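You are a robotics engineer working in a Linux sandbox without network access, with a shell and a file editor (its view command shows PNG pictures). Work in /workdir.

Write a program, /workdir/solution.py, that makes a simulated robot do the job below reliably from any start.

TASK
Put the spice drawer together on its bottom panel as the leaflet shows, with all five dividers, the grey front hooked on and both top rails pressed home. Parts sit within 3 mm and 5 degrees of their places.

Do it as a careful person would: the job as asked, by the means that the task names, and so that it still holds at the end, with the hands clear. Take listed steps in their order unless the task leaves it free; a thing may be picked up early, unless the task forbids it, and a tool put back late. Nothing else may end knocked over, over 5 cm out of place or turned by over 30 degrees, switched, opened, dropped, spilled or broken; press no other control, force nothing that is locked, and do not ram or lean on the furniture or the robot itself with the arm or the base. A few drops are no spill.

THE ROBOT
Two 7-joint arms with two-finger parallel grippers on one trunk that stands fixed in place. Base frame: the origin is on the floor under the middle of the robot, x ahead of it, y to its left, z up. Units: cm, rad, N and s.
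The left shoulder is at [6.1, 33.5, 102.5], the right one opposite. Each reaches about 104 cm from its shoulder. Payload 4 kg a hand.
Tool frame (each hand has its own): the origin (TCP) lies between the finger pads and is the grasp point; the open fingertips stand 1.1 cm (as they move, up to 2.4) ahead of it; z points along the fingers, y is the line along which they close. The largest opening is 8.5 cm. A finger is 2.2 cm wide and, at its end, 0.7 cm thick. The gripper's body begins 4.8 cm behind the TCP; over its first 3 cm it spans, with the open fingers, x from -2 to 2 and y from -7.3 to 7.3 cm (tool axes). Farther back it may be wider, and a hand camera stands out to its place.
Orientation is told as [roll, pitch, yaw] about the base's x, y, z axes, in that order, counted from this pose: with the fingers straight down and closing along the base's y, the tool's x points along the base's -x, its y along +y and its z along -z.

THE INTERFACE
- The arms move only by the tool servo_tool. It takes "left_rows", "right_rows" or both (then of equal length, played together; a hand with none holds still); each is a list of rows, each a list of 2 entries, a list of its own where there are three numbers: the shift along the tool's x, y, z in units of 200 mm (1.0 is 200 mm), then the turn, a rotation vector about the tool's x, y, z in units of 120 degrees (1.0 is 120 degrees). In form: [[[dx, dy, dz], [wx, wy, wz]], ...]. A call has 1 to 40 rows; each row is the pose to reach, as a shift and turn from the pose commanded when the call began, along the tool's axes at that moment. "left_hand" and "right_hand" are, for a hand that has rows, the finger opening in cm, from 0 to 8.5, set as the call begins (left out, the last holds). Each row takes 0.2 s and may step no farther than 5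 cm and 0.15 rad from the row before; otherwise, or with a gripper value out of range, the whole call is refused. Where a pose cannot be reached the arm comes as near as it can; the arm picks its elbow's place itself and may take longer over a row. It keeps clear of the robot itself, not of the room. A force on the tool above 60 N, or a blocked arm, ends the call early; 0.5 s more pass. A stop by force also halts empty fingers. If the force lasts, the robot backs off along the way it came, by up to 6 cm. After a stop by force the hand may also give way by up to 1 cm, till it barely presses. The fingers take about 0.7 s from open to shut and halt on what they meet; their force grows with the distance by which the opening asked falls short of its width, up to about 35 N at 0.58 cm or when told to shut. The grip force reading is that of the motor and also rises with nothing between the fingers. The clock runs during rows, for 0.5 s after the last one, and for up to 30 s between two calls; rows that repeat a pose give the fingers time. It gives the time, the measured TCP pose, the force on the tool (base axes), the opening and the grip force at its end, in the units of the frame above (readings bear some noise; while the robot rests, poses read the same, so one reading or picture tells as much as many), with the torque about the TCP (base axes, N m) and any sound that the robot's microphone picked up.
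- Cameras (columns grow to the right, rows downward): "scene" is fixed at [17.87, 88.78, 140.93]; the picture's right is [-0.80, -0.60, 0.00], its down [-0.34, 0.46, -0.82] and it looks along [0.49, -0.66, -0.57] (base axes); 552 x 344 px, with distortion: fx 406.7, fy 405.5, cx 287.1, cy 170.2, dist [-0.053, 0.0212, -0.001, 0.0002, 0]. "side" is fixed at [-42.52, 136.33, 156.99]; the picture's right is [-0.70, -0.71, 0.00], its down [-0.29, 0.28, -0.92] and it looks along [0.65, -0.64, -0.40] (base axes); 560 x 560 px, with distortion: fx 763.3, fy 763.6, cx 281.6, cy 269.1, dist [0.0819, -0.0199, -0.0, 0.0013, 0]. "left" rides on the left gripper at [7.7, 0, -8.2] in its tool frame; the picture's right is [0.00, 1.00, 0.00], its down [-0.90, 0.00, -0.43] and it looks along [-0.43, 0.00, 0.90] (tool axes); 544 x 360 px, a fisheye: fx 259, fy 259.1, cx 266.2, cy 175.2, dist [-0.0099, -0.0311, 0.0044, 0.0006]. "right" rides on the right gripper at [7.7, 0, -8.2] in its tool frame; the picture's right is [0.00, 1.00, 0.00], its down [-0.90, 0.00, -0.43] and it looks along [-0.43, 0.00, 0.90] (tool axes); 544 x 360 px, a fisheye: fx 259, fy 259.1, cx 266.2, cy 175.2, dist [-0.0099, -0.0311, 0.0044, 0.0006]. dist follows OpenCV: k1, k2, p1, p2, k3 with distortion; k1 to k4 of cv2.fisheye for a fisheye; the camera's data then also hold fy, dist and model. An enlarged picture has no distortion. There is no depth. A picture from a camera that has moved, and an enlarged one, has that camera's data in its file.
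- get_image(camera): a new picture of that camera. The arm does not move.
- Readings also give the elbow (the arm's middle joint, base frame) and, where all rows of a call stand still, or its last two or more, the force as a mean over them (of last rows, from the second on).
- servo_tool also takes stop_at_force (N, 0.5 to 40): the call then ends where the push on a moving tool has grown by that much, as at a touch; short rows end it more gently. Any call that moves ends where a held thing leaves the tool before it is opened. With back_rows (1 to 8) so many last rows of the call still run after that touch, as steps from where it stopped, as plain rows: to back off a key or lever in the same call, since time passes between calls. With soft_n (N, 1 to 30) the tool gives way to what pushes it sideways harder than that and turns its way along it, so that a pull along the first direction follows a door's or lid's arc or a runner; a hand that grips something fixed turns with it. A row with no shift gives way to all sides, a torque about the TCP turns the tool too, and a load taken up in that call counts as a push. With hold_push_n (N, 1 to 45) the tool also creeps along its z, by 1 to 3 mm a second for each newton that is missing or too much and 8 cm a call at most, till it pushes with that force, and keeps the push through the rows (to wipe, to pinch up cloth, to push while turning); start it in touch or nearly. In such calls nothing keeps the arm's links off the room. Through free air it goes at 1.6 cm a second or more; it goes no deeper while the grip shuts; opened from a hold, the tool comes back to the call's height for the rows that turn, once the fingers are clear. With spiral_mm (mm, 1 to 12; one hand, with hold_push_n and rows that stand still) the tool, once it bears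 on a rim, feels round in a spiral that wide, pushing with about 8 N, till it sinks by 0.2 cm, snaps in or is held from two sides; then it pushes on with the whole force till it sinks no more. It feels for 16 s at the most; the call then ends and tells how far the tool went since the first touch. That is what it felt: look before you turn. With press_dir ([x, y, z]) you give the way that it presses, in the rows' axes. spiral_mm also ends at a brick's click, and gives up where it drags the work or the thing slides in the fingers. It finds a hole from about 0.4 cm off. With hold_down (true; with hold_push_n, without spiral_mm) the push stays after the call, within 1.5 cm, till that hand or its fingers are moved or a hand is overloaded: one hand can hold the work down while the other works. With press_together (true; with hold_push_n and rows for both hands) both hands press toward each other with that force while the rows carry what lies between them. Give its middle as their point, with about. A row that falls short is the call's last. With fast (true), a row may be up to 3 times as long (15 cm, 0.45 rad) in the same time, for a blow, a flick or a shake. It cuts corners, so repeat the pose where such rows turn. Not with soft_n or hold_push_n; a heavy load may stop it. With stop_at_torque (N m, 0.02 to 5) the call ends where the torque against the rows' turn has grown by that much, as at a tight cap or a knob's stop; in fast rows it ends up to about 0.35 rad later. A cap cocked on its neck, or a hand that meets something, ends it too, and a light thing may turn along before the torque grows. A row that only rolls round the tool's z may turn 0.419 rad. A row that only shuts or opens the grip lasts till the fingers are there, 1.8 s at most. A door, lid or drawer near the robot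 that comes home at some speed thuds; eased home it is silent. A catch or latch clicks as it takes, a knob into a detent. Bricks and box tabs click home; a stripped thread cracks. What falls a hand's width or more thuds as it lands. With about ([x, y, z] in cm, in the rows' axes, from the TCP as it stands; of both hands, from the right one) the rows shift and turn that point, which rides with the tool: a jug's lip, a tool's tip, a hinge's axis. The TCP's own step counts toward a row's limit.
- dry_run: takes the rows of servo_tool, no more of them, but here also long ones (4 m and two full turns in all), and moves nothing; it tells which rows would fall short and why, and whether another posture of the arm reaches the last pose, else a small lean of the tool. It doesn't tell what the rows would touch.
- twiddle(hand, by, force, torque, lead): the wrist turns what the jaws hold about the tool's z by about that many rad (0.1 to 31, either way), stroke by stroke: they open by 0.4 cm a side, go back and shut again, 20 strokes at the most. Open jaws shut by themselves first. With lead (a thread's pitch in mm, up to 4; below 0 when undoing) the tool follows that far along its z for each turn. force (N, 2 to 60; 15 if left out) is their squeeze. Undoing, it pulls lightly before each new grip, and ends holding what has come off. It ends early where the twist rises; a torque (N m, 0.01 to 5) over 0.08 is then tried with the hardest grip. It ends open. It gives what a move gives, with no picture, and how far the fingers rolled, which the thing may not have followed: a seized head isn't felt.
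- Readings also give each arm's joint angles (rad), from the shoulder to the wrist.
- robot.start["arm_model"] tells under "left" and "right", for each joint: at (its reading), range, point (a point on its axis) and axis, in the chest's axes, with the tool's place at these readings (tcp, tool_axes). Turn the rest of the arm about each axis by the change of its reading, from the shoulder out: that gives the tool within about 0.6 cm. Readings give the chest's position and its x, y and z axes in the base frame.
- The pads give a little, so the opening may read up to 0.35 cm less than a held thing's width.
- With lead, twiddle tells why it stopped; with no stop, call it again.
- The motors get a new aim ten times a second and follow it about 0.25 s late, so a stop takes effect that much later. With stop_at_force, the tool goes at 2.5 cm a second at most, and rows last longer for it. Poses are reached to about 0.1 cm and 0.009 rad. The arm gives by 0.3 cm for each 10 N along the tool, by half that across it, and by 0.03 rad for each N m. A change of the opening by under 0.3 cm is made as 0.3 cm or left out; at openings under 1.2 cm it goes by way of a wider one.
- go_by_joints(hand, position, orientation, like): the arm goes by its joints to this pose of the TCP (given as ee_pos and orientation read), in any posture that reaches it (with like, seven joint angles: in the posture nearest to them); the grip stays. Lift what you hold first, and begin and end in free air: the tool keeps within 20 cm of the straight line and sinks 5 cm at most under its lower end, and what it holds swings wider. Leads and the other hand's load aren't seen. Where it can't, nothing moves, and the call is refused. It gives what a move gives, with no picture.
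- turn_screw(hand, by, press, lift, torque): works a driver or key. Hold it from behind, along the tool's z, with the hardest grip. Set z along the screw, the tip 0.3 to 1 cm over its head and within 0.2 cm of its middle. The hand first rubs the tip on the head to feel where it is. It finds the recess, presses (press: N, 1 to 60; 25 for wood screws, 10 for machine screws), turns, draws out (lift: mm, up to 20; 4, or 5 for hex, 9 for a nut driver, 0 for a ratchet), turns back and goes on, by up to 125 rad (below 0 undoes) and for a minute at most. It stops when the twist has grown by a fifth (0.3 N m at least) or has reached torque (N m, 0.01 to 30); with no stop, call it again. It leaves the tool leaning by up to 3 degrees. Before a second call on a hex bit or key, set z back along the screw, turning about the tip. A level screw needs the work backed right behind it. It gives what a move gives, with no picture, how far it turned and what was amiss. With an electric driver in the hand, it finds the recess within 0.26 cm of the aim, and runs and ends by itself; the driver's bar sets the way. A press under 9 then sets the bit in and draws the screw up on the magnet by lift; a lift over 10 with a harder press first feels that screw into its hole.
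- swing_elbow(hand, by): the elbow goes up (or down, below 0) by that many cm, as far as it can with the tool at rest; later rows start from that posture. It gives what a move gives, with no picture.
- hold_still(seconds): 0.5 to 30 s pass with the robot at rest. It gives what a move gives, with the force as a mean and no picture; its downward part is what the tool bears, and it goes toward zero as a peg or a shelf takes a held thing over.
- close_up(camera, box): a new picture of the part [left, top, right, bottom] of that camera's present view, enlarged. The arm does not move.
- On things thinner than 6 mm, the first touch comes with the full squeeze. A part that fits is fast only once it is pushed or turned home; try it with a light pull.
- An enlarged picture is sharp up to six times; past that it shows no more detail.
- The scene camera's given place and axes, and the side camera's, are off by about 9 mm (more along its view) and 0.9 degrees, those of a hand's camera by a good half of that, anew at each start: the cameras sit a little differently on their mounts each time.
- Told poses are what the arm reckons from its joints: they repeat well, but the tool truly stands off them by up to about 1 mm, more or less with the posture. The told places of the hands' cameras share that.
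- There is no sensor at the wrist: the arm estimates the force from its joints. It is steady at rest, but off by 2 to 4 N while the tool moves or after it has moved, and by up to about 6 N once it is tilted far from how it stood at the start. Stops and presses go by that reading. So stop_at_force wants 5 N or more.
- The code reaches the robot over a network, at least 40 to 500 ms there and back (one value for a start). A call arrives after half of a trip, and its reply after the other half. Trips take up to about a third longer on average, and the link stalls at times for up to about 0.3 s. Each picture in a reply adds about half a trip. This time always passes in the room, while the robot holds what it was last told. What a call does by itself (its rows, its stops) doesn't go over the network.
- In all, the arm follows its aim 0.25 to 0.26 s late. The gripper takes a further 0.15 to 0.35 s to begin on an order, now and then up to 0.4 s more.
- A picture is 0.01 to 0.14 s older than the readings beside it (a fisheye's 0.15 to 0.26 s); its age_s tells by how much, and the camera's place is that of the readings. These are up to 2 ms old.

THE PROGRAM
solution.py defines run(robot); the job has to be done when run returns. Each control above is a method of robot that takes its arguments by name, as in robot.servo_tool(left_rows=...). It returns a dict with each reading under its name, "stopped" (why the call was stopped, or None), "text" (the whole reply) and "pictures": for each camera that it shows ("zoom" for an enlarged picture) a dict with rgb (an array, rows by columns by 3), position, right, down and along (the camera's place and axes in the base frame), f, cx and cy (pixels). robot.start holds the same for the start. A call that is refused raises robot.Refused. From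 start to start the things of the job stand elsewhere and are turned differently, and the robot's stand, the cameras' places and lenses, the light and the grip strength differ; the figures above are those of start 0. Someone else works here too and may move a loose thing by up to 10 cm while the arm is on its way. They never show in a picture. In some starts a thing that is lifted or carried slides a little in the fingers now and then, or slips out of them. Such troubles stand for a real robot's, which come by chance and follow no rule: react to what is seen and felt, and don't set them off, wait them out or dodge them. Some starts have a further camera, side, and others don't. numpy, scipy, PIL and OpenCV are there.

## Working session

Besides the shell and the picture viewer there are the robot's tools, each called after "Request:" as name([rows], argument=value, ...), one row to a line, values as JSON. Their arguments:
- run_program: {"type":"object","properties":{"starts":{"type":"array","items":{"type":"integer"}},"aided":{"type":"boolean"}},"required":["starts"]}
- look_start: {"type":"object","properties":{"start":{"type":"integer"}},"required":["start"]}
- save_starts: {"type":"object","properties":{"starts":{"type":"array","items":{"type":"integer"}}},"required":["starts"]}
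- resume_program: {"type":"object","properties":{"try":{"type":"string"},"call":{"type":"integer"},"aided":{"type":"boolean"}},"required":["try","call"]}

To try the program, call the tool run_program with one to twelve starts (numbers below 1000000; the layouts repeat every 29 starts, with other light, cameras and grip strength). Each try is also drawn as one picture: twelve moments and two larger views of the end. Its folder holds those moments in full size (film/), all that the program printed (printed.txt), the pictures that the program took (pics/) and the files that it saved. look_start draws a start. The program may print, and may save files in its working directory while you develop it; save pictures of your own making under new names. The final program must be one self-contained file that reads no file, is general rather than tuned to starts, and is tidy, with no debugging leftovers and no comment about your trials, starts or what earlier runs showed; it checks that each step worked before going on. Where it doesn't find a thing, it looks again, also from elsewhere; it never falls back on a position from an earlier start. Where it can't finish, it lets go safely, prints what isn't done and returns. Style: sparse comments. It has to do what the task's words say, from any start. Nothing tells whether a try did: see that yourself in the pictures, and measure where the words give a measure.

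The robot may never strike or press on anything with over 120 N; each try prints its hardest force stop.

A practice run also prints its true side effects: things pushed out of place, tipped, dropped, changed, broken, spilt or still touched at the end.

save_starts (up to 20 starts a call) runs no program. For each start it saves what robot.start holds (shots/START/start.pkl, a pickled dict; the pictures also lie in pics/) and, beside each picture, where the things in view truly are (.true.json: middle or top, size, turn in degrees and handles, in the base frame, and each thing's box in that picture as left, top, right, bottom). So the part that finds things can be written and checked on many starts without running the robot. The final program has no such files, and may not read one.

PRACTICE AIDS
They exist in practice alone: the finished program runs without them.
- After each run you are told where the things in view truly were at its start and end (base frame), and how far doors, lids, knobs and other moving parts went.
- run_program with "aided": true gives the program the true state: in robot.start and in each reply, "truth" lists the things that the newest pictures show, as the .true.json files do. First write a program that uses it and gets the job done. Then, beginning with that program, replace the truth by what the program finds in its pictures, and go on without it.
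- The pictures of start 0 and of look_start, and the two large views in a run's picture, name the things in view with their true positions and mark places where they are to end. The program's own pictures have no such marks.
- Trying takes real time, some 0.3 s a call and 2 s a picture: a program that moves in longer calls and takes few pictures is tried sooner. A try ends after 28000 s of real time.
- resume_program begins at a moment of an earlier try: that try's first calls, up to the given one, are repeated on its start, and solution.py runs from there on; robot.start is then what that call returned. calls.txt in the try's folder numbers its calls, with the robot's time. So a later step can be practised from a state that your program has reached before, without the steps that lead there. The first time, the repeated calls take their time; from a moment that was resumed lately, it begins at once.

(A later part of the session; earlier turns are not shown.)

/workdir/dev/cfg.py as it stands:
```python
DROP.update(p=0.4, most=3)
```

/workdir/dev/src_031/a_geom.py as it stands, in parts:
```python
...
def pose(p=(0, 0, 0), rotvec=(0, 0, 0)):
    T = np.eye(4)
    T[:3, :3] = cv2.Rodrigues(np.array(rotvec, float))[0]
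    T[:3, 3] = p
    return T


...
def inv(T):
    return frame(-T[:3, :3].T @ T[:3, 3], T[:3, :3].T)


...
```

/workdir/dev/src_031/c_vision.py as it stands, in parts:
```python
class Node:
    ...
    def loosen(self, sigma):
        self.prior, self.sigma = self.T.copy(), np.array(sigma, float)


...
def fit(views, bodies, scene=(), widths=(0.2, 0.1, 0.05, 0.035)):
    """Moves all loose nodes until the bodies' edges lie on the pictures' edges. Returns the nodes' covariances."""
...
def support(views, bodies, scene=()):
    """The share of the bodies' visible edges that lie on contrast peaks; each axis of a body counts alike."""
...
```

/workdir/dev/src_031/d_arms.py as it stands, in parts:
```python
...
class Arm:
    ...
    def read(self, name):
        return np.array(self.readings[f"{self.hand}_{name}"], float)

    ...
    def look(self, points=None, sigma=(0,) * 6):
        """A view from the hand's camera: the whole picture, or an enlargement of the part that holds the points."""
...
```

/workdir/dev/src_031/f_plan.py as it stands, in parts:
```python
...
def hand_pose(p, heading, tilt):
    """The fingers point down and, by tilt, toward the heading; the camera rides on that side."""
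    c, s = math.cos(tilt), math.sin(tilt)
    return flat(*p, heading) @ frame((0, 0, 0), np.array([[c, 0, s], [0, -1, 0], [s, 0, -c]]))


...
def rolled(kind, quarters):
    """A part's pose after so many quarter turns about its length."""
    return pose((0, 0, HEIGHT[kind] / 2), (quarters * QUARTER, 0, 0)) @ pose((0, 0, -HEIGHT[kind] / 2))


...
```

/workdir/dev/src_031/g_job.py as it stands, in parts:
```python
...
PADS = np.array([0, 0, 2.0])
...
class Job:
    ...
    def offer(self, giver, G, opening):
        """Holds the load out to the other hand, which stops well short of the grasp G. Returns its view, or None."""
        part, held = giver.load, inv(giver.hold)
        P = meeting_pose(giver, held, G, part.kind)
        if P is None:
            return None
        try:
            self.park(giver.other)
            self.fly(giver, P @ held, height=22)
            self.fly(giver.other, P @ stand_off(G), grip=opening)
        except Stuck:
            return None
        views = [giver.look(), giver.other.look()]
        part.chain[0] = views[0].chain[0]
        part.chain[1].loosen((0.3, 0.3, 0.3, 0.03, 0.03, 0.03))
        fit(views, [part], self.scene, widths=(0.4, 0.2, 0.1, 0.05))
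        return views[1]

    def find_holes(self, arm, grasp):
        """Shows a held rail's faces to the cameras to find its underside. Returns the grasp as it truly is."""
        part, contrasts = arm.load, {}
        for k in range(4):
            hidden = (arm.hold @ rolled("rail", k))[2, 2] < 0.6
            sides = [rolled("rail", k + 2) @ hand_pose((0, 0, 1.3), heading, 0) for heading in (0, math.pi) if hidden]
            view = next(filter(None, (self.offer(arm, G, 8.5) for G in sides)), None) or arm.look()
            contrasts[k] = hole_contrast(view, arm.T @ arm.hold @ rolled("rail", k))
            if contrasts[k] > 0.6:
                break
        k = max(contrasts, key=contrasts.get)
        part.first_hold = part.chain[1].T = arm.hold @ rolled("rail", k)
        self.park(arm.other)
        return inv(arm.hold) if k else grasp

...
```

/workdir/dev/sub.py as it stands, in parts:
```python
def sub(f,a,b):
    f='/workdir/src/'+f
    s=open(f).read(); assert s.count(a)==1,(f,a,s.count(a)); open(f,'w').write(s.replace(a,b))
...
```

```bash
cd /workdir; cat > /tmp/e.py <<'EOF'
exec(open('dev/sub.py').read())
sub('g_job.py', """        views = [giver.look(), giver.other.look()]
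        part.chain[0] = views[0].chain[0]
        part.chain[1].loosen((0.3, 0.3, 0.3, 0.03, 0.03, 0.03))
        fit(views, [part], self.scene, widths=(0.4, 0.2, 0.1, 0.05))
        return views[1]
""", """        views, node, fits = [giver.look(), giver.other.look()], part.chain[1], []
        part.chain[0] = views[0].chain[0]
        for pitch in (0, 0.14, -0.14, 0.28, -0.28):
            node.T = pose(PADS, (0, pitch, 0)) @ pose(-PADS) @ inv(held)
            node.loosen((0.3, 0.3, 0.3, 0.03, 0.03, 0.03))
            fit(views, [part], self.scene, widths=(0.4, 0.2, 0.1, 0.05))
            fits.append((support(views, [part], self.scene) + 0.05 * (not fits), node.T))
            if fits[-1][0] > 0.9:
                break
        node.T = max(fits, key=lambda f: f[0])[1]
        return views[1]
""")
sub('g_job.py', """            sides = [rolled("rail", k + 2) @ hand_pose((0, 0, 1.3), heading, 0) for heading in (0, math.pi) if hidden]
""", """            sides = [rolled("rail", k + 2) @ hand_pose((0, 0, 1.3), heading, tilt)
                     for tilt in (0, 0.4, -0.4) for heading in (0, math.pi) if hidden]
""")
EOF
python3 /tmp/e.py; cat dev/dbg.py; echo "DROP.update(p=0.2, most=2, kinds=('side','end','dark','light','rail'))" > dev/cfg.py; dev/build.sh dev/dbg.py dev/drop.py dev/cfg.py
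```

```text
# ---------------- development only ----------------
import pickle, time, traceback, os, sys
np.set_printoptions(precision=3, suppress=True, linewidth=220, legacy='1.25')
_KIND = {'drawer bottom': 'panel', 'drawer side': 'side', 'drawer end': 'end', 'dark divider': 'dark', 'light divider': 'light', 'walnut top rail': 'rail', 'grey shaker front': 'front'}
_OUT = [sys.stdout]
def log(*a):
    print(*a, file=_OUT[0], flush=True)

def _pack(reply):
    r = dict(reply)
    r['pictures'] = {k: {**p, 'rgb': cv2.imencode('.png', np.asarray(p['rgb'], np.uint8), [cv2.IMWRITE_PNG_COMPRESSION, 1])[1]} for k, p in (reply.get('pictures') or {}).items()}
    return r

def _unpack(r):
    r = dict(r)
    r['pictures'] = {k: {**p, 'rgb': cv2.imdecode(p['rgb'], 1)} for k, p in r['pictures'].items()}
    return r

def read_log(path):
    out = []
    with open(path, 'rb') as f:
        while True:
            try: out.append(pickle.load(f))
            except (EOFError, pickle.UnpicklingError): return out

class EndOfLog(BaseException):
    pass

class Recorder:
    def __init__(self, robot, replay=None, upto=10**9, record=True):
        self.robot, self.n = robot, 0
        self.Refused = robot.Refused if robot else type('Refused', (Exception,), {})
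        self.past = read_log(replay)[:upto + 1] if replay else []
        self.start = _unpack(self.past[0][2]) if replay else robot.start
        self.file = open('log.pkl', 'wb') if record else None
        self.truth = []
        self.write('start', {}, self.start)
    def write(self, name, args, reply):
        if self.file:
            pickle.dump((name, args, _pack(reply) if isinstance(reply, dict) else reply), self.file); self.file.flush()
        if isinstance(reply, dict):
            self.t = reply.get('t', getattr(self, 't', 0))
            if reply.get('truth') and reply.get('pictures'): self.truth = reply['truth']
            heard = [l for l in reply['text'].splitlines() if l.startswith('heard') or l.startswith(('left hand', 'right hand'))]
            if heard or (reply['stopped'] and 'as much as was asked' not in reply['stopped']):
                log(f"    !! call {self.n} {name}: {reply['stopped']} {heard}")
    def __getattr__(self, name):
        def call(**args):
            self.n += 1
            if self.n < len(self.past):
                was, _, reply = self.past[self.n]
                if was != name: raise EndOfLog(f'replay diverged at {self.n}: {was} vs {name}')
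                reply = _unpack(reply) if isinstance(reply, dict) else reply
            elif self.robot is None:
                raise EndOfLog('end of log')
            else:
                try: reply = getattr(self.robot, name)(**args)
                except self.Refused as e: reply = str(e)
            self.write(name, args, reply)
            if isinstance(reply, str):
                log('    !! refused', name, reply); raise self.Refused(reply)
            return reply
        return call

def _pose(T):
    return f'{T[:3, 3].round(1)} x{T[:3, 0].round(2)} up{T[:3, 2].round(2)}'

def _desc(a):
    if isinstance(a, Arm): return a.hand
    if isinstance(a, Body): return f"{a.kind}@{a.T[:3, 3].round(2)}/{math.degrees(yaw_of(a.T)):.1f}"
    if isinstance(a, Move): return f"{a.arm.hand} {_desc(a.part)} -> {_desc(a.goal)} cost {a.cost:.1f} G {a.grasp[:3, 3].round(1)} tilt {math.acos(-a.grasp[2, 2]):.2f}"
    if isinstance(a, np.ndarray) and a.shape == (4, 4) and a[2, 2] < 0.99: return f'{a[:3, 3].round(1)} z{a[:3, 2].round(2)}'
    if isinstance(a, list) and len(a) > 8: return f'[{len(a)}]'
    if isinstance(a, np.ndarray) and a.shape == (4, 4): return f"{a[:3, 3].round(2)}/{math.degrees(yaw_of(a)):.1f}"
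    if isinstance(a, (list, tuple)): return '(' + ','.join(_desc(x) for x in a) + ')'
    if isinstance(a, View): return 'view'
    if callable(a): return a.__name__
    if isinstance(a, float): return f'{a:.3f}'
    return str(a)

def _trace(cls, name, extra=None, before=False):
    f = getattr(cls, name, None)
    if f is None: return
    def g(self, *a, **k):
        R = self.arms[0].robot
        n0 = R.n
        head = f"{name}({', '.join(_desc(x) for x in a)})"
        if before: log(f"[{R.n} t={R.t:.0f}] {head} ...")
        try:
            r = f(self, *a, **k)
        except Trouble as e:
            log(f"  [{n0}-{R.n}] {head} RAISED {type(e).__name__}: {e}"); raise
        if not before or r is not None or extra:
            log(f"  [{n0}-{R.n}] {head} -> {_desc(r)} {extra(self, *a) if extra else ''}")
        return r
    setattr(cls, name, g)

def _true(job, kinds=None, near=None):
    out = []
    for t in job.arms[0].robot.truth:
        k = _KIND.get(t['name'])
        if k and (kinds is None or k in kinds) and (near is None or np.hypot(*(np.array(t['centre'][:2]) - near[:2])) < 2.5):
            out.append(f"{k}{t['centre']}/{t['yaw']:.0f}/t{t['tilt']}/z{t['foot_top_z']}")
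    return ' '.join(out)

MM = np.array([10, 10, 10, 1000, 1000, 1000])
def _hold(job, arm, *a):
    p = arm.load
    return f"hold {(twist(inv(p.first_hold) @ arm.hold) * MM).round(1)} base {(twist(inv(job.base.prior) @ job.base.T) * MM)[[0,1,2,5]].round(1)}"
def _state(job, arm, *a):
    return f"F {arm.read('ft_force')} M {arm.read('torque')} w {arm.opening}"

_trace(Job, 'fit_next', before=True)
_trace(Job, 'make_room', before=True)
_trace(Job, 'put_back', before=True)
_trace(Job, 'find_drawer', lambda j: f"{_desc(j.panel)} true {_true(j, ['panel'])}")
_trace(Job, 'calibrate', lambda j, a: f"{twist(inv(a.told_mount) @ a.mount.T)} {_desc(j.panel)}")
_trace(Job, 'view_of')
_trace(Job, 'plan')
_trace(Job, 'confirm', lambda j, p, v: f"{_desc(p)} {support([v], [p], j.scene):.2f} true {_true(j, [p.kind], p.T[:3, 3])}")
_trace(Job, 'take')
_trace(Job, 'close_on', lambda j, a, p, G, *r: f"off {(twist(a.hold @ G) * MM).round(1)} " + _state(j, a))
_trace(Job, 'sight', _hold)
_trace(Job, 'settle', lambda j, a, g: (twist(inv(g) @ a.T @ a.load.chain[1].T) * MM).round(1))
_trace(Job, 'sink', lambda j, a, g, *r: f"miss {(twist(inv(g) @ a.T @ a.hold) * MM).round(1)} " + _state(j, a))
_trace(Job, 'enter', lambda j, a, s: f"miss {(twist(inv(j.target(a.load.kind, s)) @ a.T @ a.hold) * MM).round(1)} " + _state(j, a))
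_trace(Job, 'slide')
_trace(Job, 'measure_hold', lambda j, a, v: f"{[round(support([x], [a.load], j.scene), 2) for x in v]} {a.load.T[:3, 3].round(2)} true {_true(j, [a.load.kind], a.load.T[:3, 3])}")
_trace(Job, 'seek', lambda j, p: f"{_pose(p.T)} true {_true(j, [p.kind])}")
_trace(Job, 'pick_up')
_trace(Job, 'approach')
_trace(Job, 'hand_over', before=True)
_trace(Job, 'retrieve', before=True)
_trace(Job, 'locate')
_trace(Job, 'offer')
_trace(Job, 'find_holes', lambda j, a, g: _true(j, ['rail']) + ' ' + _pose(a.T @ a.hold))
_hole_contrast = hole_contrast
def hole_contrast(view, T):
    r = _hole_contrast(view, T); log(f'      holes {r:.2f}'); return r
_trace(Job, 'push', _state)
_trace(Job, 'check', lambda j, a, p, *r: f"{(twist(inv(j.base.T @ p.seat) @ p.T) * MM).round(1) if p.seat is not None else _pose(p.T)} true {_true(j, [p.kind], p.T[:3, 3])} {_true(j, ['panel'])}")
_search = Job.search
def _logged_search(self, kinds, *a):
    had = list(self.loose)
    try: _search(self, kinds, *a)
    finally:
        if had != self.loose: log('  found', _desc([b for b in self.loose if b not in had]))
Job.search = _logged_search
_standing = standing
def standing(views, kind, *a):
    r = _standing(views, kind, *a)
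    log('      cand', kind, ' '.join(f"{s:.2f}@{b.T[0,3]:.0f},{b.T[1,3]:.0f}/{math.degrees(yaw_of(b.T)):.0f}" for s, b in r[:6]))
    return r

_run = run
RESUME = None
def run(robot):
    _OUT[0] = open('trace.txt', 'w')
    R = Recorder(robot, *(RESUME or ()))
    try: _run(R)
    except Exception: log(traceback.format_exc()); print(traceback.format_exc()[-600:])
    print('calls', R.n, 't', R.t)
2047 solution.py
```

Request:
run_program(starts=[156,157,158,159,160,161,162,163,164,165,166,167], aided=true)

```text
start 156: the program ran to its end; ended at 1123 s after 623 calls; force stops 0; side effects: none; picture: runs/032_start156/film.png
truly, at the start (base frame, cm): drawer bottom middle [72.7, 14.9, 75.2], turned 11.0 degrees; drawer side middle [69.9, 48.1, 78.0], turned -91.0 degrees; drawer end middle [69.8, 43.7, 77.6], turned 89.0 degrees; dark divider middle [73.3, -7.9, 77.3], turned -94.0 degrees; drawer side middle [69.7, 39.4, 78.0], turned 89.0 degrees; drawer end middle [69.7, 35.0, 77.6], turned -91.0 degrees; dark divider middle [72.8, -15.3, 77.3], turned -94.0 degrees; light divider middle [73.6, -4.2, 77.3], turned -94.0 degrees; light divider middle [73.1, -11.6, 77.3], turned -94.0 degrees; light divider middle [72.6, -19.0, 77.3], turned -94.0 degrees; grey shaker front middle [74.3, 62.7, 78.4], turned -81.0 degrees; walnut top rail middle [74.5, -24.0, 74.6], turned -90.0 degrees; walnut top rail middle [69.5, -33.2, 74.6], turned 116.0 degrees; divider rack middle [73.1, -11.6, 75.1], turned -94.0 degrees
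truly, at the end (base frame, cm): drawer bottom middle [57.5, 14.8, 75.2], turned 12.0 degrees; drawer side middle [46.4, 12.5, 78.4], turned 12.0 degrees; drawer end middle [59.7, 4.1, 78.0], turned 102.0 degrees; dark divider middle [61.1, 15.5, 77.7], turned -168.0 degrees; drawer side middle [68.7, 17.1, 78.4], turned -168.0 degrees; drawer end middle [55.4, 25.5, 78.0], turned -78.0 degrees; dark divider middle [54.0, 14.0, 77.7], turned 12.0 degrees; light divider middle [56.5, 20.1, 77.7], turned -78.0 degrees; light divider middle [57.6, 14.8, 77.7], turned -78.0 degrees; light divider middle [58.6, 9.5, 77.7], turned -78.0 degrees; grey shaker front middle [55.0, 27.9, 78.5], turned -78.0 degrees; walnut top rail middle [46.4, 12.5, 81.5], turned 12.0 degrees; walnut top rail middle [68.7, 17.1, 81.5], turned -168.0 degrees; board rack middle [69.7, 41.4, 75.1], turned -90.0 degrees; maple clamping caul middle [75.2, -68.2, 90.4], turned 89.0 degrees; maple clamping caul middle [82.2, -68.7, 90.4], turned 89.0 degrees
Trying again: the side slipped out of the left hand.
DROP side 15/24
Trying again: the side slipped out of the left hand.
DROP end 8/12
Trying again: the end slipped out of the left hand.
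Looking again: the dark is not where it was.
Trying again: the rail slipped out of the left hand.
The drawer is assembled.
calls 623 t 1123.3

start 157: the program ran to its end; ended at 1030 s after 540 calls; force stops 0; side effects: none; picture: runs/032_start157/film.png
truly, at the start (base frame, cm): drawer bottom middle [67.8, 17.0, 75.2], turned -87.0 degrees; drawer side middle [69.5, 47.0, 78.0], turned -96.0 degrees; drawer end middle [69.0, 42.7, 77.6], turned 84.0 degrees; dark divider middle [66.2, -4.6, 77.3], turned -81.0 degrees; drawer side middle [68.6, 38.4, 78.0], turned 84.0 degrees; drawer end middle [68.2, 34.0, 77.6], turned -96.0 degrees; dark divider middle [67.3, -11.9, 77.3], turned -81.0 degrees; light divider middle [65.6, -1.0, 77.3], turned -81.0 degrees; light divider middle [66.7, -8.3, 77.3], turned -81.0 degrees; light divider middle [67.9, -15.6, 77.3], turned -81.0 degrees; grey shaker front middle [84.0, 57.8, 78.4], turned -98.0 degrees; walnut top rail middle [62.6, -21.8, 74.6], turned -89.0 degrees; walnut top rail middle [77.5, -31.9, 74.6], turned -84.0 degrees; board rack middle [68.8, 40.5, 75.1], turned -96.0 degrees; divider rack middle [66.7, -8.3, 75.1], turned -81.0 degrees
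truly, at the end (base frame, cm): drawer bottom middle [64.8, 17.0, 75.2], turned -87.0 degrees; drawer side middle [64.1, 28.4, 78.4], turned -87.0 degrees; drawer end middle [53.9, 16.4, 78.0], turned 3.0 degrees; dark divider middle [64.6, 20.6, 77.7], turned -87.0 degrees; drawer side middle [65.4, 5.7, 78.4], turned 93.0 degrees; drawer end middle [75.7, 17.7, 78.0], turned -177.0 degrees; dark divider middle [65.0, 13.4, 77.7], turned -87.0 degrees; light divider middle [70.2, 17.3, 77.7], turned -177.0 degrees; light divider middle [64.8, 17.0, 77.7], turned -177.0 degrees; light divider middle [59.4, 16.7, 77.7], turned 3.0 degrees; grey shaker front middle [51.5, 16.4, 78.5], turned 3.0 degrees; walnut top rail middle [64.1, 28.4, 81.5], turned -87.0 degrees; walnut top rail middle [65.4, 5.7, 81.5], turned -87.0 degrees; maple clamping caul middle [70.2, -68.3, 90.4], turned 89.0 degrees; board rack middle [68.8, 40.6, 75.1], turned -96.0 degrees; maple clamping caul middle [77.1, -68.7, 90.4], turned 89.0 degrees
DROP side 12/16
Trying again: the side slipped out of the left hand.
Trying again: the light slid in the fingers.
The drawer is assembled.
calls 540 t 1029.7

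start 158: the program ran to its end; ended at 999 s after 528 calls; force stops 0; side effects: none; picture: runs/032_start158/film.png
truly, at the start (base frame, cm): drawer bottom middle [72.0, 19.5, 75.2], turned 0.0 degrees; drawer side middle [65.6, 51.5, 78.0], turned -88.0 degrees; drawer end middle [65.7, 47.1, 77.6], turned 92.0 degrees; dark divider middle [72.6, -2.4, 77.3], turned -90.0 degrees; drawer side middle [65.9, 42.8, 78.0], turned 92.0 degrees; drawer end middle [66.0, 38.4, 77.6], turned -88.0 degrees; dark divider middle [72.7, -9.8, 77.3], turned -90.0 degrees; light divider middle [72.6, 1.3, 77.3], turned -90.0 degrees; light divider middle [72.6, -6.1, 77.3], turned -90.0 degrees; light divider middle [72.7, -13.5, 77.3], turned -90.0 degrees; grey shaker front middle [64.2, 64.0, 78.4], turned 113.0 degrees; walnut top rail middle [70.9, -18.1, 74.6], turned -88.0 degrees; walnut top rail middle [72.3, -26.5, 74.6], turned 77.0 degrees; board rack middle [65.8, 44.9, 75.1], turned -88.0 degrees
truly, at the end (base frame, cm): drawer bottom middle [64.6, 19.2, 75.2], turned 0.0 degrees; drawer side middle [76.0, 19.2, 78.4], turned -180.0 degrees; drawer end middle [64.7, 8.3, 78.0], turned 90.0 degrees; dark divider middle [61.1, 19.2, 77.7], turned -180.0 degrees; drawer side middle [53.3, 19.2, 78.4], turned 0.0 degrees; drawer end middle [64.7, 30.1, 78.0], turned -90.0 degrees; dark divider middle [68.3, 19.2, 77.7], turned -180.0 degrees; light divider middle [64.7, 19.2, 77.7], turned -90.0 degrees; light divider middle [64.7, 24.6, 77.7], turned -90.0 degrees; light divider middle [64.7, 13.8, 77.7], turned -90.0 degrees; grey shaker front middle [64.8, 5.9, 78.5], turned 90.0 degrees; walnut top rail middle [76.0, 19.2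, 81.5], turned -180.0 degrees; walnut top rail middle [53.3, 19.2, 81.5], turned -180.0 degrees; maple clamping caul middle [70.2, -63.2, 90.4], turned 89.0 degrees; board rack middle [65.8, 45.0, 75.1], turned -88.0 degrees; maple clamping caul middle [77.2, -63.7, 90.4], turned 89.0 degrees
DROP dark 10/22
Trying again: the dark slipped out of the left hand.
DROP light 10/14
Trying again: the light slipped out of the left hand.
The drawer is assembled.
calls 528 t 998.6

start 159: the program ran to its end; ended at 1012 s after 514 calls; force stops 0; side effects: none; picture: runs/032_start159/film.png
truly, at the start (base frame, cm): drawer bottom middle [65.9, 15.0, 75.2], turned -89.0 degrees; drawer side middle [59.7, 45.4, 78.0], turned -100.0 degrees; drawer end middle [58.9, 41.2, 77.6], turned 80.0 degrees; dark divider middle [68.3, -7.2, 77.3], turned -81.0 degrees; drawer side middle [58.1, 36.9, 78.0], turned 80.0 degrees; drawer end middle [57.3, 32.6, 77.6], turned -100.0 degrees; dark divider middle [69.4, -14.5, 77.3], turned -81.0 degrees; light divider middle [67.7, -3.5, 77.3], turned -81.0 degrees; light divider middle [68.9, -10.8, 77.3], turned -81.0 degrees; light divider middle [70.0, -18.1, 77.3], turned -81.0 degrees; grey shaker front middle [59.1, 57.8, 78.4], turned -78.0 degrees; walnut top rail middle [62.1, -24.2, 74.6], turned -92.0 degrees; walnut top rail middle [60.4, -32.0, 74.6], turned -94.0 degrees; divider rack middle [68.9, -10.8, 75.1], turned -81.0 degrees; board rack middle [58.5, 39.0, 75.1], turned -100.0 degrees
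truly, at the end (base frame, cm): drawer bottom middle [64.1, 14.5, 75.2], turned -89.0 degrees; drawer side middle [63.9, 25.8, 78.4], turned -89.0 degrees; drawer end middle [53.2, 14.3, 78.0], turned 1.0 degrees; dark divider middle [64.2, 10.9, 77.7], turned -89.0 degrees; drawer side middle [64.3, 3.1, 78.4], turned 91.0 degrees; drawer end middle [75.0, 14.7, 78.0], turned -179.0 degrees; dark divider middle [64.1, 18.1, 77.7], turned -89.0 degrees; light divider middle [64.1, 14.5, 77.7], turned -179.0 degrees; light divider middle [69.5, 14.6, 77.7], turned -179.0 degrees; light divider middle [58.7, 14.4, 77.7], turned 1.0 degrees; grey shaker front middle [50.8, 14.2, 78.5], turned 1.0 degrees; walnut top rail middle [63.9, 25.8, 81.5], turned -89.0 degrees; walnut top rail middle [64.3, 3.1, 81.5], turned -89.0 degrees; maple clamping caul middle [65.2, -68.3, 90.4], turned 89.0 degrees; board rack middle [58.4, 38.8, 75.1], turned -100.0 degrees; maple clamping caul middle [72.1, -68.7, 90.4], turned 89.0 degrees
DROP dark 3/14
Trying again: the dark slipped out of the right hand.
Looking again: no grasp on the dark was free.
DROP light 17/20
Trying again: the light slipped out of the left hand.
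The drawer is assembled.
calls 514 t 1011.7

start 160: the program ran to its end; ended at 358 s after 169 calls; force stops 0; side effects: none; picture: runs/032_start160/film.png
truly, at the start (base frame, cm): drawer bottom middle [67.8, 13.3, 75.2], turned -87.0 degrees; drawer side middle [65.9, 45.8, 78.0], turned -86.0 degrees; drawer end middle [66.2, 41.4, 77.6], turned 94.0 degrees; dark divider middle [70.7, -7.5, 77.3], turned -94.0 degrees; drawer side middle [66.5, 37.1, 78.0], turned 94.0 degrees; drawer end middle [66.8, 32.8, 77.6], turned -86.0 degrees; dark divider middle [70.1, -14.9, 77.3], turned -94.0 degrees; light divider middle [70.9, -3.8, 77.3], turned -94.0 degrees; light divider middle [70.4, -11.2, 77.3], turned -94.0 degrees; light divider middle [69.9, -18.6, 77.3], turned -94.0 degrees; grey shaker front middle [77.1, 62.8, 78.4], turned -71.0 degrees; walnut top rail middle [69.5, -24.5, 74.6], turned -89.0 degrees; walnut top rail middle [68.5, -31.4, 74.6], turned -107.0 degrees; board rack middle [66.4, 39.3, 75.1], turned -86.0 degrees; divider rack middle [70.4, -11.2, 75.1], turned -94.0 degrees
truly, at the end (base frame, cm): drawer bottom middle [63.8, 12.7, 75.2], turned -87.0 degrees; drawer side middle [63.4, 24.0, 78.4], turned -88.0 degrees; drawer end middle [66.2, 41.4, 77.6], turned 94.0 degrees; dark divider middle [70.7, -7.5, 77.3], turned -94.0 degrees; drawer side middle [64.4, 1.4, 78.4], turned 93.0 degrees; drawer end middle [53.0, 12.3, 78.0], turned 3.0 degrees; dark divider middle [70.1, -14.9, 77.3], turned -94.0 degrees; light divider middle [70.9, -3.8, 77.3], turned -94.0 degrees; light divider middle [70.4, -11.2, 77.3], turned -94.0 degrees; light divider middle [69.9, -18.6, 77.3], turned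 -94.0 degrees; grey shaker front middle [77.1, 62.8, 78.4], turned -71.0 degrees; walnut top rail middle [69.5, -24.5, 74.6], turned -89.0 degrees; walnut top rail middle [68.5, -31.4, 74.6], turned -107.0 degrees; maple clamping caul middle [70.2, -68.3, 90.4], turned 89.0 degrees; board rack middle [66.4, 39.2, 75.1], turned -86.0 degrees; maple clamping caul middle [77.1, -68.7, 90.4], turned 89.0 degrees
DROP end 14/22
Trying again: the end slipped out of the left hand.
Not done: no arm can bring the end to its place. Still to fit: 1 end, 2 dark, 3 light, 1 front, 2 rail.
calls 169 t 358.0

start 161: the program ran to its end; ended at 1098 s after 636 calls; force stops 0; side effects: none; picture: runs/032_start161/film.png
truly, at the start (base frame, cm): drawer bottom middle [66.7, 22.2, 75.2], turned -90.0 degrees; drawer side middle [70.1, 57.7, 78.0], turned -88.0 degrees; drawer end middle [70.2, 53.3, 77.6], turned 92.0 degrees; dark divider middle [65.2, 1.0, 77.3], turned -88.0 degrees; drawer side middle [70.4, 49.0, 78.0], turned 92.0 degrees; drawer end middle [70.6, 44.6, 77.6], turned -88.0 degrees; dark divider middle [65.4, -6.4, 77.3], turned -88.0 degrees; light divider middle [65.1, 4.7, 77.3], turned -88.0 degrees; light divider middle [65.3, -2.7, 77.3], turned -88.0 degrees; light divider middle [65.5, -10.1, 77.3], turned -88.0 degrees; grey shaker front middle [73.5, 72.8, 78.4], turned 69.0 degrees; walnut top rail middle [72.1, -15.8, 74.6], turned 90.0 degrees; walnut top rail middle [69.9, -21.4, 74.6], turned -94.0 degrees; divider rack middle [65.3, -2.7, 75.1], turned -88.0 degrees; board rack middle [70.3, 51.1, 75.1], turned -88.0 degrees
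truly, at the end (base frame, cm): drawer bottom middle [63.7, 22.3, 75.2], turned -90.0 degrees; drawer side middle [63.6, 33.7, 78.4], turned -90.0 degrees; drawer end middle [52.7, 22.3, 78.0], turned 0.0 degrees; dark divider middle [63.7, 18.7, 77.7], turned -90.0 degrees; drawer side middle [63.7, 11.0, 78.4], turned 90.0 degrees; drawer end middle [74.6, 22.4, 78.0], turned -180.0 degrees; dark divider middle [63.7, 25.9, 77.7], turned -90.0 degrees; light divider middle [58.3, 22.3, 77.7], turned -180.0 degrees; light divider middle [69.1, 22.4, 77.7], turned -180.0 degrees; light divider middle [63.7, 22.3, 77.7], turned 0.0 degrees; grey shaker front middle [50.3, 22.2, 78.5], turned 0.0 degrees; walnut top rail middle [63.6, 33.7, 81.5], turned 90.0 degrees; walnut top rail middle [63.7, 11.0, 81.5], turned -90.0 degrees; maple clamping caul middle [70.2, -58.3, 90.4], turned 89.0 degrees; maple clamping caul middle [77.1, -58.7, 90.4], turned 89.0 degrees; board rack middle [70.3, 51.1, 75.1], turned -88.0 degrees
DROP end 2/22
Trying again: the end slipped out of the left hand.
DROP light 12/22
Trying again: the light slipped out of the left hand.
Trying again: the light slid in the fingers.
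The drawer is assembled.
calls 636 t 1097.8

start 162: the program ran to its end; ended at 857 s after 505 calls; force stops 0; side effects: none; picture: runs/032_start162/film.png
truly, at the start (base frame, cm): drawer bottom middle [65.5, 14.7, 75.2], turned -88.0 degrees; drawer side middle [63.4, 49.5, 78.0], turned -64.0 degrees; drawer end middle [65.3, 45.6, 77.6], turned 116.0 degrees; dark divider middle [64.6, -6.8, 77.3], turned -91.0 degrees; drawer side middle [67.2, 41.7, 78.0], turned 116.0 degrees; drawer end middle [69.1, 37.7, 77.6], turned -64.0 degrees; dark divider middle [64.5, -14.2, 77.3], turned -91.0 degrees; light divider middle [64.7, -3.1, 77.3], turned -91.0 degrees; light divider middle [64.5, -10.5, 77.3], turned -91.0 degrees; light divider middle [64.4, -17.9, 77.3], turned -91.0 degrees; grey shaker front middle [72.8, 67.7, 78.4], turned 96.0 degrees; walnut top rail middle [62.6, -23.2, 74.6], turned -94.0 degrees; walnut top rail middle [62.6, -29.9, 74.6], turned -86.0 degrees; divider rack middle [64.5, -10.5, 75.1], turned -91.0 degrees
truly, at the end (base frame, cm): drawer bottom middle [65.6, 14.8, 75.2], turned -88.0 degrees; drawer side middle [65.2, 26.2, 78.4], turned -88.0 degrees; drawer end middle [54.7, 14.4, 78.0], turned 2.0 degrees; dark divider middle [65.8, 11.2, 77.7], turned -88.0 degrees; drawer side middle [66.1, 3.5, 78.4], turned 92.0 degrees; drawer end middle [76.5, 15.3, 78.0], turned -178.0 degrees; dark divider middle [65.5, 18.4, 77.7], turned -88.0 degrees; light divider middle [71.1, 15.0, 77.7], turned -178.0 degrees; light divider middle [65.7, 14.8, 77.7], turned -178.0 degrees; light divider middle [60.3, 14.6, 77.7], turned 2.0 degrees; grey shaker front middle [52.3, 14.1, 78.5],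 turned 2.0 degrees; walnut top rail middle [65.2, 26.2, 81.5], turned -88.0 degrees; walnut top rail middle [66.1, 3.5, 81.5], turned -88.0 degrees; maple clamping caul middle [65.2, -68.3, 90.4], turned 89.0 degrees; board rack middle [66.3, 43.5, 75.1], turned -64.0 degrees; maple clamping caul middle [72.1, -68.7, 90.4], turned 89.0 degrees
DROP rail 0/19
Trying again: the rail slipped out of the right hand.
The drawer is assembled.
calls 505 t 856.9

start 163: the program ran to its end; ended at 1041 s after 517 calls; force stops 0; side effects: none; picture: runs/032_start163/film.png
truly, at the start (base frame, cm): drawer bottom middle [70.8, 24.9, 75.2], turned -85.0 degrees; drawer side middle [74.9, 57.7, 78.0], turned -96.0 degrees; drawer end middle [74.5, 53.4, 77.6], turned 84.0 degrees; dark divider middle [68.0, 4.1, 77.3], turned -91.0 degrees; drawer side middle [74.0, 49.0, 78.0], turned 84.0 degrees; drawer end middle [73.5, 44.7, 77.6], turned -96.0 degrees; dark divider middle [67.8, -3.3, 77.3], turned -91.0 degrees; light divider middle [68.1, 7.8, 77.3], turned -91.0 degrees; light divider middle [67.9, 0.4, 77.3], turned -91.0 degrees; light divider middle [67.7, -7.0, 77.3], turned -91.0 degrees; grey shaker front middle [71.3, 70.6, 78.4], turned -107.0 degrees; walnut top rail middle [67.6, -14.1, 74.6], turned -82.0 degrees; walnut top rail middle [74.5, -23.3, 74.6], turned -111.0 degrees; divider rack middle [67.9, 0.4, 75.1], turned -91.0 degrees
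truly, at the end (base frame, cm): drawer bottom middle [69.2, 25.3, 75.2], turned -80.0 degrees; drawer side middle [67.2, 36.4, 78.4], turned -80.0 degrees; drawer end middle [58.5, 23.3, 78.0], turned 10.0 degrees; dark divider middle [68.6, 28.8, 77.7], turned -80.0 degrees; drawer side middle [71.3, 14.1, 78.4], turned 100.0 degrees; drawer end middle [79.9, 27.2, 78.0], turned -170.0 degrees; dark divider middle [69.9, 21.7, 77.7], turned -80.0 degrees; light divider middle [63.9, 24.3, 77.7], turned -170.0 degrees; light divider middle [69.3, 25.3, 77.7], turned -170.0 degrees; light divider middle [74.5, 26.2, 77.7], turned -170.0 degrees; grey shaker front middle [71.3, 70.6, 78.4], turned -107.0 degrees; walnut top rail middle [67.6, -14.1, 74.6], turned -82.0 degrees; walnut top rail middle [74.5, -23.3, 74.6], turned -111.0 degrees; maple clamping caul middle [75.2, -58.3, 90.4], turned 89.0 degrees; maple clamping caul middle [82.1, -58.7, 90.4], turned 89.0 degrees; board rack middle [74.2, 51.1, 75.1], turned -96.0 degrees
Trying again: the side slid in the fingers.
DROP light 9/20
Trying again: the light slipped out of the left hand.
DROP light 16/20
Trying again: the light slipped out of the left hand.
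Looking again: the fingers did not close on the light.
Looking again: the fingers met something on their way to the light.
Looking again: the fingers did not close on the light.
Looking again: the fingers did not close on the light.
Looking again: the fingers did not close on the light.
Looking again: the fingers met something on their way to the light.
Looking again: the fingers met something on their way to the light.
Not done: the light could not be fitted. Still to fit: 1 light, 1 front, 2 rail.
calls 517 t 1041.0

start 164: the program ran to its end; ended at 1157 s after 640 calls; force stops 0; side effects: none; picture: runs/032_start164/film.png
truly, at the start (base frame, cm): drawer bottom middle [66.8, 23.3, 75.2], turned -88.0 degrees; drawer side middle [67.9, 58.0, 78.0], turned -84.0 degrees; drawer end middle [68.3, 53.6, 77.6], turned 96.0 degrees; dark divider middle [71.9, 2.2, 77.3], turned -87.0 degrees; drawer side middle [68.7, 49.3, 78.0], turned 96.0 degrees; drawer end middle [69.2, 45.0, 77.6], turned -84.0 degrees; dark divider middle [72.3, -5.2, 77.3], turned -87.0 degrees; light divider middle [71.7, 5.9, 77.3], turned -87.0 degrees; light divider middle [72.1, -1.5, 77.3], turned -87.0 degrees; light divider middle [72.5, -8.9, 77.3], turned -87.0 degrees; grey shaker front middle [75.4, 68.3, 78.4], turned -87.0 degrees; walnut top rail middle [74.3, -16.9, 74.6], turned -93.0 degrees; walnut top rail middle [73.3, -23.7, 74.6], turned 104.0 degrees; divider rack middle [72.1, -1.5, 75.1], turned -87.0 degrees; board rack middle [68.5, 51.5, 75.1], turned -84.0 degrees
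truly, at the end (base frame, cm): drawer bottom middle [64.0, 23.2, 75.2], turned -88.0 degrees; drawer side middle [63.6, 34.6, 78.4], turned -88.0 degrees; drawer end middle [53.1, 22.9, 78.0], turned 2.0 degrees; dark divider middle [64.2, 19.7, 77.7], turned -88.0 degrees; drawer side middle [64.4, 11.9, 78.4], turned 92.0 degrees; drawer end middle [74.9, 23.7, 78.0], turned -178.0 degrees; dark divider middle [63.9, 26.9, 77.7], turned -88.0 degrees; light divider middle [69.4, 23.5, 77.7], turned 2.0 degrees; light divider middle [58.6, 23.1, 77.7], turned 2.0 degrees; light divider middle [64.0, 23.3, 77.7], turned -178.0 degrees; grey shaker front middle [50.7, 22.8, 78.5], turned 2.0 degrees; walnut top rail middle [63.6, 34.6, 81.5], turned -88.0 degrees; walnut top rail middle [64.4, 11.9, 81.5], turned 92.0 degrees; maple clamping caul middle [70.2, -58.3, 90.4], turned 89.0 degrees; maple clamping caul middle [77.1, -58.7, 90.4], turned 89.0 degrees; board rack middle [68.5, 51.3, 75.1], turned -84.0 degrees
DROP light 14/22
Trying again: the light slipped out of the left hand.
DROP light 7/21
Trying again: the light slipped out of the left hand.
The drawer is assembled.
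calls 640 t 1157.1

start 165: the program ran to its end; ended at 953 s after 454 calls; force stops 0; side effects: none; picture: runs/032_start165/film.png
truly, at the start (base frame, cm): drawer bottom middle [58.9, 8.2, 75.2], turned -90.0 degrees; drawer side middle [58.5, 39.6, 78.0], turned -90.0 degrees; drawer end middle [58.5, 35.3, 77.6], turned 90.0 degrees; dark divider middle [58.9, -12.1, 77.3], turned -92.0 degrees; drawer side middle [58.5, 30.9, 78.0], turned 90.0 degrees; drawer end middle [58.5, 26.6, 77.6], turned -90.0 degrees; dark divider middle [58.7, -19.5, 77.3], turned -92.0 degrees; light divider middle [59.0, -8.4, 77.3], turned -92.0 degrees; light divider middle [58.8, -15.8, 77.3], turned -92.0 degrees; light divider middle [58.5, -23.2, 77.3], turned -92.0 degrees; grey shaker front middle [58.1, 53.1, 78.4], turned -90.0 degrees; walnut top rail middle [53.4, -27.6, 74.6], turned -90.0 degrees; walnut top rail middle [69.5, -36.3, 74.6], turned 85.0 degrees; board rack middle [58.5, 33.1, 75.1], turned -90.0 degrees; divider rack middle [58.8, -15.8, 75.1], turned -92.0 degrees; maple clamping caul middle [60.2, -73.3, 90.4], turned 89.0 degrees
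truly, at the end (base frame, cm): drawer bottom middle [59.0, 8.1, 75.2], turned -90.0 degrees; drawer side middle [59.0, 19.4, 78.4], turned -90.0 degrees; drawer end middle [48.1, 8.1, 78.0], turned 0.0 degrees; dark divider middle [59.0, 4.5, 77.7], turned -90.0 degrees; drawer side middle [59.0, -3.3, 78.4], turned 90.0 degrees; drawer end middle [69.9, 8.0, 78.0], turned -180.0 degrees; dark divider middle [59.0, 11.7, 77.7], turned -90.0 degrees; light divider middle [59.0, 8.1, 77.7], turned -180.0 degrees; light divider middle [64.4, 8.0, 77.7], turned -180.0 degrees; light divider middle [53.6, 8.1, 77.7], turned 0.0 degrees; grey shaker front middle [60.8, 48.0, 77.1], turned -99.0 degrees; walnut top rail middle [53.4, -27.6, 74.6], turned -90.0 degrees; walnut top rail middle [69.5, -36.3, 74.6], turned 85.0 degrees; maple clamping caul middle [60.2, -73.3, 90.4], turned 89.0 degrees; board rack middle [58.5, 33.0, 75.1], turned -90.0 degrees; maple clamping caul middle [67.1, -73.7, 90.4], turned 89.0 degrees
DROP light 16/20
Trying again: the light slipped out of the left hand.
Looking again: the fingers did not close on the front.
Not done: a front was not found. Still to fit: 1 front, 2 rail.
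calls 454 t 953.2

start 166: the program ran to its end; ended at 1316 s after 641 calls; force stops 0; side effects: none; picture: runs/032_start166/film.png
truly, at the start (base frame, cm): drawer bottom middle [55.2, 13.9, 75.2], turned 95.0 degrees; drawer side middle [60.7, 46.4, 78.0], turned -90.0 degrees; drawer end middle [60.7, 42.1, 77.6], turned 90.0 degrees; dark divider middle [55.9, -6.7, 77.3], turned -91.0 degrees; drawer side middle [60.7, 37.7, 78.0], turned 90.0 degrees; drawer end middle [60.6, 33.4, 77.6], turned -90.0 degrees; dark divider middle [55.8, -14.1, 77.3], turned -91.0 degrees; light divider middle [56.0, -3.0, 77.3], turned -91.0 degrees; light divider middle [55.9, -10.4, 77.3], turned -91.0 degrees; light divider middle [55.7, -17.8, 77.3], turned -91.0 degrees; grey shaker front middle [65.1, 63.6, 78.4], turned -78.0 degrees; walnut top rail middle [59.2, -23.1, 74.6], turned -90.0 degrees; walnut top rail middle [69.2, -30.9, 74.6], turned -97.0 degrees; divider rack middle [55.9, -10.4, 75.1], turned -91.0 degrees
truly, at the end (base frame, cm): drawer bottom middle [55.3, 13.8, 75.2], turned 94.0 degrees; drawer side middle [54.5, 25.2, 78.4], turned -86.0 degrees; drawer end middle [44.5, 13.0, 78.0], turned 4.0 degrees; dark divider middle [55.1, 17.4, 77.7], turned -86.0 degrees; drawer side middle [56.2, 2.5, 78.4], turned 94.0 degrees; drawer end middle [66.2, 14.7, 78.0], turned -176.0 degrees; dark divider middle [55.6, 10.2, 77.7], turned -86.0 degrees; light divider middle [55.3, 13.8, 77.7], turned -176.0 degrees; light divider middle [50.0, 13.4, 77.7], turned -176.0 degrees; light divider middle [60.7, 14.2, 77.7], turned -176.0 degrees; grey shaker front middle [68.7, 14.6, 78.5], turned -176.0 degrees; walnut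 top rail middle [54.5, 25.2, 81.5], turned -85.0 degrees; walnut top rail middle [56.2, 2.5, 81.5], turned -86.0 degrees; maple clamping caul middle [60.2, -68.3, 90.4], turned 89.0 degrees; maple clamping caul middle [67.1, -68.7, 90.4], turned 89.0 degrees; board rack middle [60.7, 40.0, 75.1], turned -90.0 degrees
DROP side 3/14
Trying again: the side slipped out of the left hand.
DROP end 15/22
Trying again: the end slipped out of the left hand.
Trying again: the light slid in the fingers.
Trying again: the light slipped out of the left hand.
Trying again: the light slipped out of the left hand.
Trying again: the light slid in the fingers.
Looking again: the front is not where it was.
The drawer is assembled.
calls 641 t 1315.7

start 167: the program ran to its end; ended at 720 s after 346 calls; force stops 0; side effects: none; picture: runs/032_start167/film.png
truly, at the start (base frame, cm): drawer bottom middle [61.1, 17.8, 75.2], turned -91.0 degrees; drawer side middle [59.7, 49.0, 78.0], turned -90.0 degrees; drawer end middle [59.7, 44.6, 77.6], turned 90.0 degrees; dark divider middle [66.2, -2.2, 77.3], turned -93.0 degrees; drawer side middle [59.6, 40.3, 78.0], turned 90.0 degrees; drawer end middle [59.6, 35.9, 77.6], turned -90.0 degrees; dark divider middle [65.8, -9.6, 77.3], turned -93.0 degrees; light divider middle [66.4, 1.5, 77.3], turned -93.0 degrees; light divider middle [66.0, -5.9, 77.3], turned -93.0 degrees; light divider middle [65.6, -13.3, 77.3], turned -93.0 degrees; grey shaker front middle [66.4, 61.2, 78.4], turned 69.0 degrees; walnut top rail middle [62.6, -20.5, 74.6], turned -93.0 degrees; walnut top rail middle [76.7, -27.0, 74.6], turned 92.0 degrees; divider rack middle [66.0, -5.9, 75.1], turned -93.0 degrees
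truly, at the end (base frame, cm): drawer bottom middle [61.0, 17.8, 75.2], turned -91.0 degrees; drawer side middle [61.1, 29.2, 78.4], turned -91.0 degrees; drawer end middle [50.1, 18.0, 78.0], turned -1.0 degrees; dark divider middle [61.0, 21.4, 77.7], turned -91.0 degrees; drawer side middle [60.8, 6.4, 78.4], turned 89.0 degrees; drawer end middle [71.9, 17.7, 78.0], turned 179.0 degrees; dark divider middle [65.3, -1.3, 76.5], turned 90.0 degrees; light divider middle [66.4, 1.5, 77.3], turned -93.0 degrees; light divider middle [66.0, -5.9, 77.3], turned -93.0 degrees; light divider middle [65.6, -13.3, 77.3], turned -93.0 degrees; grey shaker front middle [66.4, 61.2, 78.4], turned 69.0 degrees; walnut top rail middle [62.6, -20.5, 74.6], turned -93.0 degrees; walnut top rail middle [76.7, -27.0, 74.6], turned 92.0 degrees; maple clamping caul middle [65.2, -63.3, 90.4], turned 89.0 degrees; board rack middle [59.7, 42.5, 75.1], turned -91.0 degrees; maple clamping caul middle [72.1, -63.7, 90.4], turned 89.0 degrees
DROP end 3/22
Trying again: the end slipped out of the left hand.
DROP dark 2/14
Trying again: the dark slipped out of the left hand.
Looking again: no grasp on the dark was free.
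Looking again: no grasp on the dark was free.
Looking again: no grasp on the dark was free.
Looking again: no grasp on the dark was free.
Looking again: no grasp on the dark was free.
Looking again: no grasp on the dark was free.
Looking again: no grasp on the dark was free.
Looking again: no grasp on the dark was free.
Not done: the dark could not be fitted. Still to fit: 1 dark, 3 light, 1 front, 2 rail.
calls 346 t 720.3
```

```bash
cd /workdir; ls runs | tail -13; grep -n -A32 "fit_next(front)" runs/032_start165/trace.txt | cut -c1-260 | head -60
```

```text
031_start155
032_start156
032_start157
032_start158
032_start159
032_start160
032_start161
032_start162
032_start163
032_start164
032_start165
032_start166
032_start167
214:[383 t=782] fit_next(front) ...
215-  [383-383] plan(front) -> left front@[57.81 53.4  74.08]/-179.8 -> [72.5   8.21 74.24]/90.4 cost 0.4 G [0.8 0.  9.5] tilt 0.70 
216-  [387-387] confirm(front@[57.81 53.4  74.08]/-179.8, view) -> True front@[58.12 53.24 74.  ]/-179.5 0.93 true front[58.1, 53.1, 78.4]/-90/t0/z[74.0, 82.8]
217-  [388-391] close_on(left, front@[58.12 53.24 74.  ]/-179.5, [0.8 0.  9.5] z[-0.64  0.   -0.76], (0.200,0.200,0.030,0.005,0.003,0.020), 0.750) RAISED Trouble: the fingers did not close on the front
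218-  [393-395] view_of((56.966,53.117)) -> view 
219-      cand front 0.39@72,18/95 0.31@72,18/-85 0.29@33,54/81 0.28@32,54/91 0.24@33,52/81 0.21@33,54/-99
220-  [395-397] view_of((50.964,46.151)) -> view 
221-      cand front 0.49@71,17/95 0.44@71,17/-85 0.40@28,47/91 0.37@72,17/97 0.30@72,16/-82 0.27@28,47/-89
222-  [397-399] view_of((50.964,61.151)) -> view 
223-      cand front 0.31@31,60/78 0.30@27,60/92 0.28@32,59/70 0.26@27,60/-88 0.24@29,60/83 0.22@31,60/-103
224-  [399-401] view_of((66.964,46.151)) -> view 
225-      cand front 0.38@80,18/123 0.29@81,17/-67 0.27@80,18/-57 0.27@75,16/95 0.26@75,16/-83 0.26@81,17/102
226-  [401-403] view_of((66.964,61.151)) -> view 
227-      cand front 0.32@80,99/89 0.28@42,60/84 0.27@80,99/-91 0.26@42,58/86 0.19@42,60/-96 0.19@42,58/-94
228-  [403-405] view_of((50.964,31.151)) -> view 
229-      cand front 0.53@73,8/112 0.51@73,8/-68 0.42@72,-2/95 0.40@72,1/-82 0.37@72,1/99 0.36@72,-2/-85
230-  [405-407] view_of((50.964,76.151)) -> view 
231-      cand front 0.38@61,55/172 0.38@49,113/-89 0.36@50,107/90 0.35@49,113/90 0.33@50,107/-90 0.31@59,107/-87
232-  [407-409] view_of((66.964,31.151)) -> view 
233-      cand front 0.40@83,1/-75 0.38@83,1/104 0.36@80,13/-103 0.34@92,1/112 0.32@81,13/-89 0.25@80,13/77
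234-  [409-411] view_of((66.964,76.151)) -> view 
235-      cand front 0.35@53,109/-80 0.29@80,103/-94 0.29@54,109/100 0.27@56,113/94 0.25@56,113/-86 0.24@63,107/-88
236-  [411-413] view_of((80.964,46.151)) -> view 
237-      cand front 0.34@83,8/104 0.31@81,16/-79 0.31@83,8/-77 0.30@87,11/-71 0.30@81,17/-77 0.29@87,11/109
238-  [413-415] view_of((80.964,61.151)) -> view 
239-      cand front 0.31@79,99/81 0.31@80,99/79 0.25@79,99/-99 0.17@80,99/-101 0.16@84,99/75 0.14@86,98/73
240-  [415-417] view_of((50.964,16.151)) -> view 
241-      cand front 0.29@67,50/-94 0.27@69,49/-101 0.24@67,50/85 0.23@69,49/79 0.21@64,50/-103 0.20@67,49/74
242-  [417-419] view_of((66.964,16.151)) -> view 
243-      cand front 0.38@92,-12/-31 0.36@82,11/-77 0.32@80,11/-101 0.30@92,-12/149 0.25@82,11/103 0.22@52,51/91
244-  [419-421] view_of((80.964,31.151)) -> view 
245-      cand front 0.44@89,1/111 0.44@89,0/-69 0.39@97,-2/134 0.38@82,-2/-76 0.33@96,-1/131 0.31@97,-2/-45
246-  [421-423] view_of((80.964,76.151)) -> view 
--
269:  [383-453] fit_next(front) RAISED Trouble: a front was not found
```

```bash
cd /workdir; tail -32 runs/032_start160/trace.txt | cut -c1-300
```

```text
  [144-144] measure_hold(left, (view,view)) -> True [0.98, 0.97] [54.25 12.33 82.84] true end[54.2, 12.4, 85.6]/3/t0/z[82.7, 88.4]
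  [142-144] sight(left) -> True hold [ 0.2 -0.1  0.2 -0.4  2.   1.2] base [-0.3  0.3  0.  -0.4]
  [148-148] locate((view,view,view)) -> 0.972 
  [148-148] measure_hold(left, (view,view,view)) -> True [0.98, 0.98, 1.0] [54.24 12.43 81.1 ] true end[54.2, 12.5, 83.9]/3/t0/z[81.0, 86.7]
  [145-148] sight(left) -> True hold [ 0.3  0.2  0.1 -0.8  0.1  1.1] base [ 0.2  0.2 -0.1  0.6]
  [148-148] settle(left, [54.2  12.4  81.09]/-87.2) -> None [ 0.   0.1 -0.4 -0.8 -3.6 -0.3]
  [151-151] locate((view,view)) -> 0.967 
  [151-151] measure_hold(left, (view,view)) -> True [0.95, 0.99] [54.25 12.37 80.17] true end[54.2, 12.4, 82.9]/3/t0/z[80.1, 85.8]
  [149-151] sight(left) -> True hold [ 0.3 -0.1  0.7 -1.2  1.6  1.4] base [-0.1  0.  -0.1 -1.8]
  [144-151] enter(left, [-10.9   0.    1.2]/-90.0) -> None miss [ 1.  -0.2 49.9 -1.2 -2.1  0.8] F [-2.  -0.6 -0.1] M [ 0.09 -0.12 -0.36] w 1.22
  [151-152] sink(left, [54.2  12.44 75.19]/-87.3, g) -> True miss [ 0.1  0.2  0.7 -1.2  1.9  0.3] F [-3.2  1.1  6.5] M [ 0.24 -0.05 -0.36] w 1.22
  [152-153] push(left, 8) -> None F [-2.4  1.2  5.1] M [ 0.23 -0.04 -0.28] w 1.22
  [158-158] locate((view)) -> 0.959 
  [156-158] check(left, end@[54.22 12.42 75.26]/-87.2, [-10.9   0.    1.2]/-90.0, False) -> True [-0.4  0.5  0.   0.   0.   1.4] true end[54.2, 12.5, 78.0]/3/t0/z[75.2, 80.8] panel[65.0, 12.9, 75.2]/-87/t0/z[74.0, 76.4]
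[159 t=331] fit_next(end) ...
[159 t=331] make_room() ...
  [166-168] view_of((63.076,12.967), left) -> view 
      cand side 0.97@63,24/-177 0.61@65,41/4 0.60@65,1/3 0.58@65,1/-177 0.55@68,41/4 0.52@63,24/3
  [168-168] locate((view)) -> 0.963 
  [168-168] locate((view)) -> 0.963 
  [168-168] locate((view)) -> 0.325 
  [168-168] locate((view)) -> 0.342 
  [168-168] locate((view)) -> 0.963 
  [168-168] locate((view)) -> 0.963 
  [168-168] locate((view)) -> 0.373 
  [168-168] locate((view)) -> 0.374 
  [168-168] locate((view)) -> 0.450 
  [166-168] find_drawer() -> None panel@[63.93 12.72 74.01]/2.7 true panel[63.8, 12.7, 75.2]/-87/t0/z[74.0, 76.4]
[168 t=352] make_room() ...
  [159-168] plan(end) RAISED Trouble: no arm can bring the end to its place
  [159-168] take(end) RAISED Trouble: no arm can bring the end to its place
  [159-168] fit_next(end) RAISED Trouble: no arm can bring the end to its place
```

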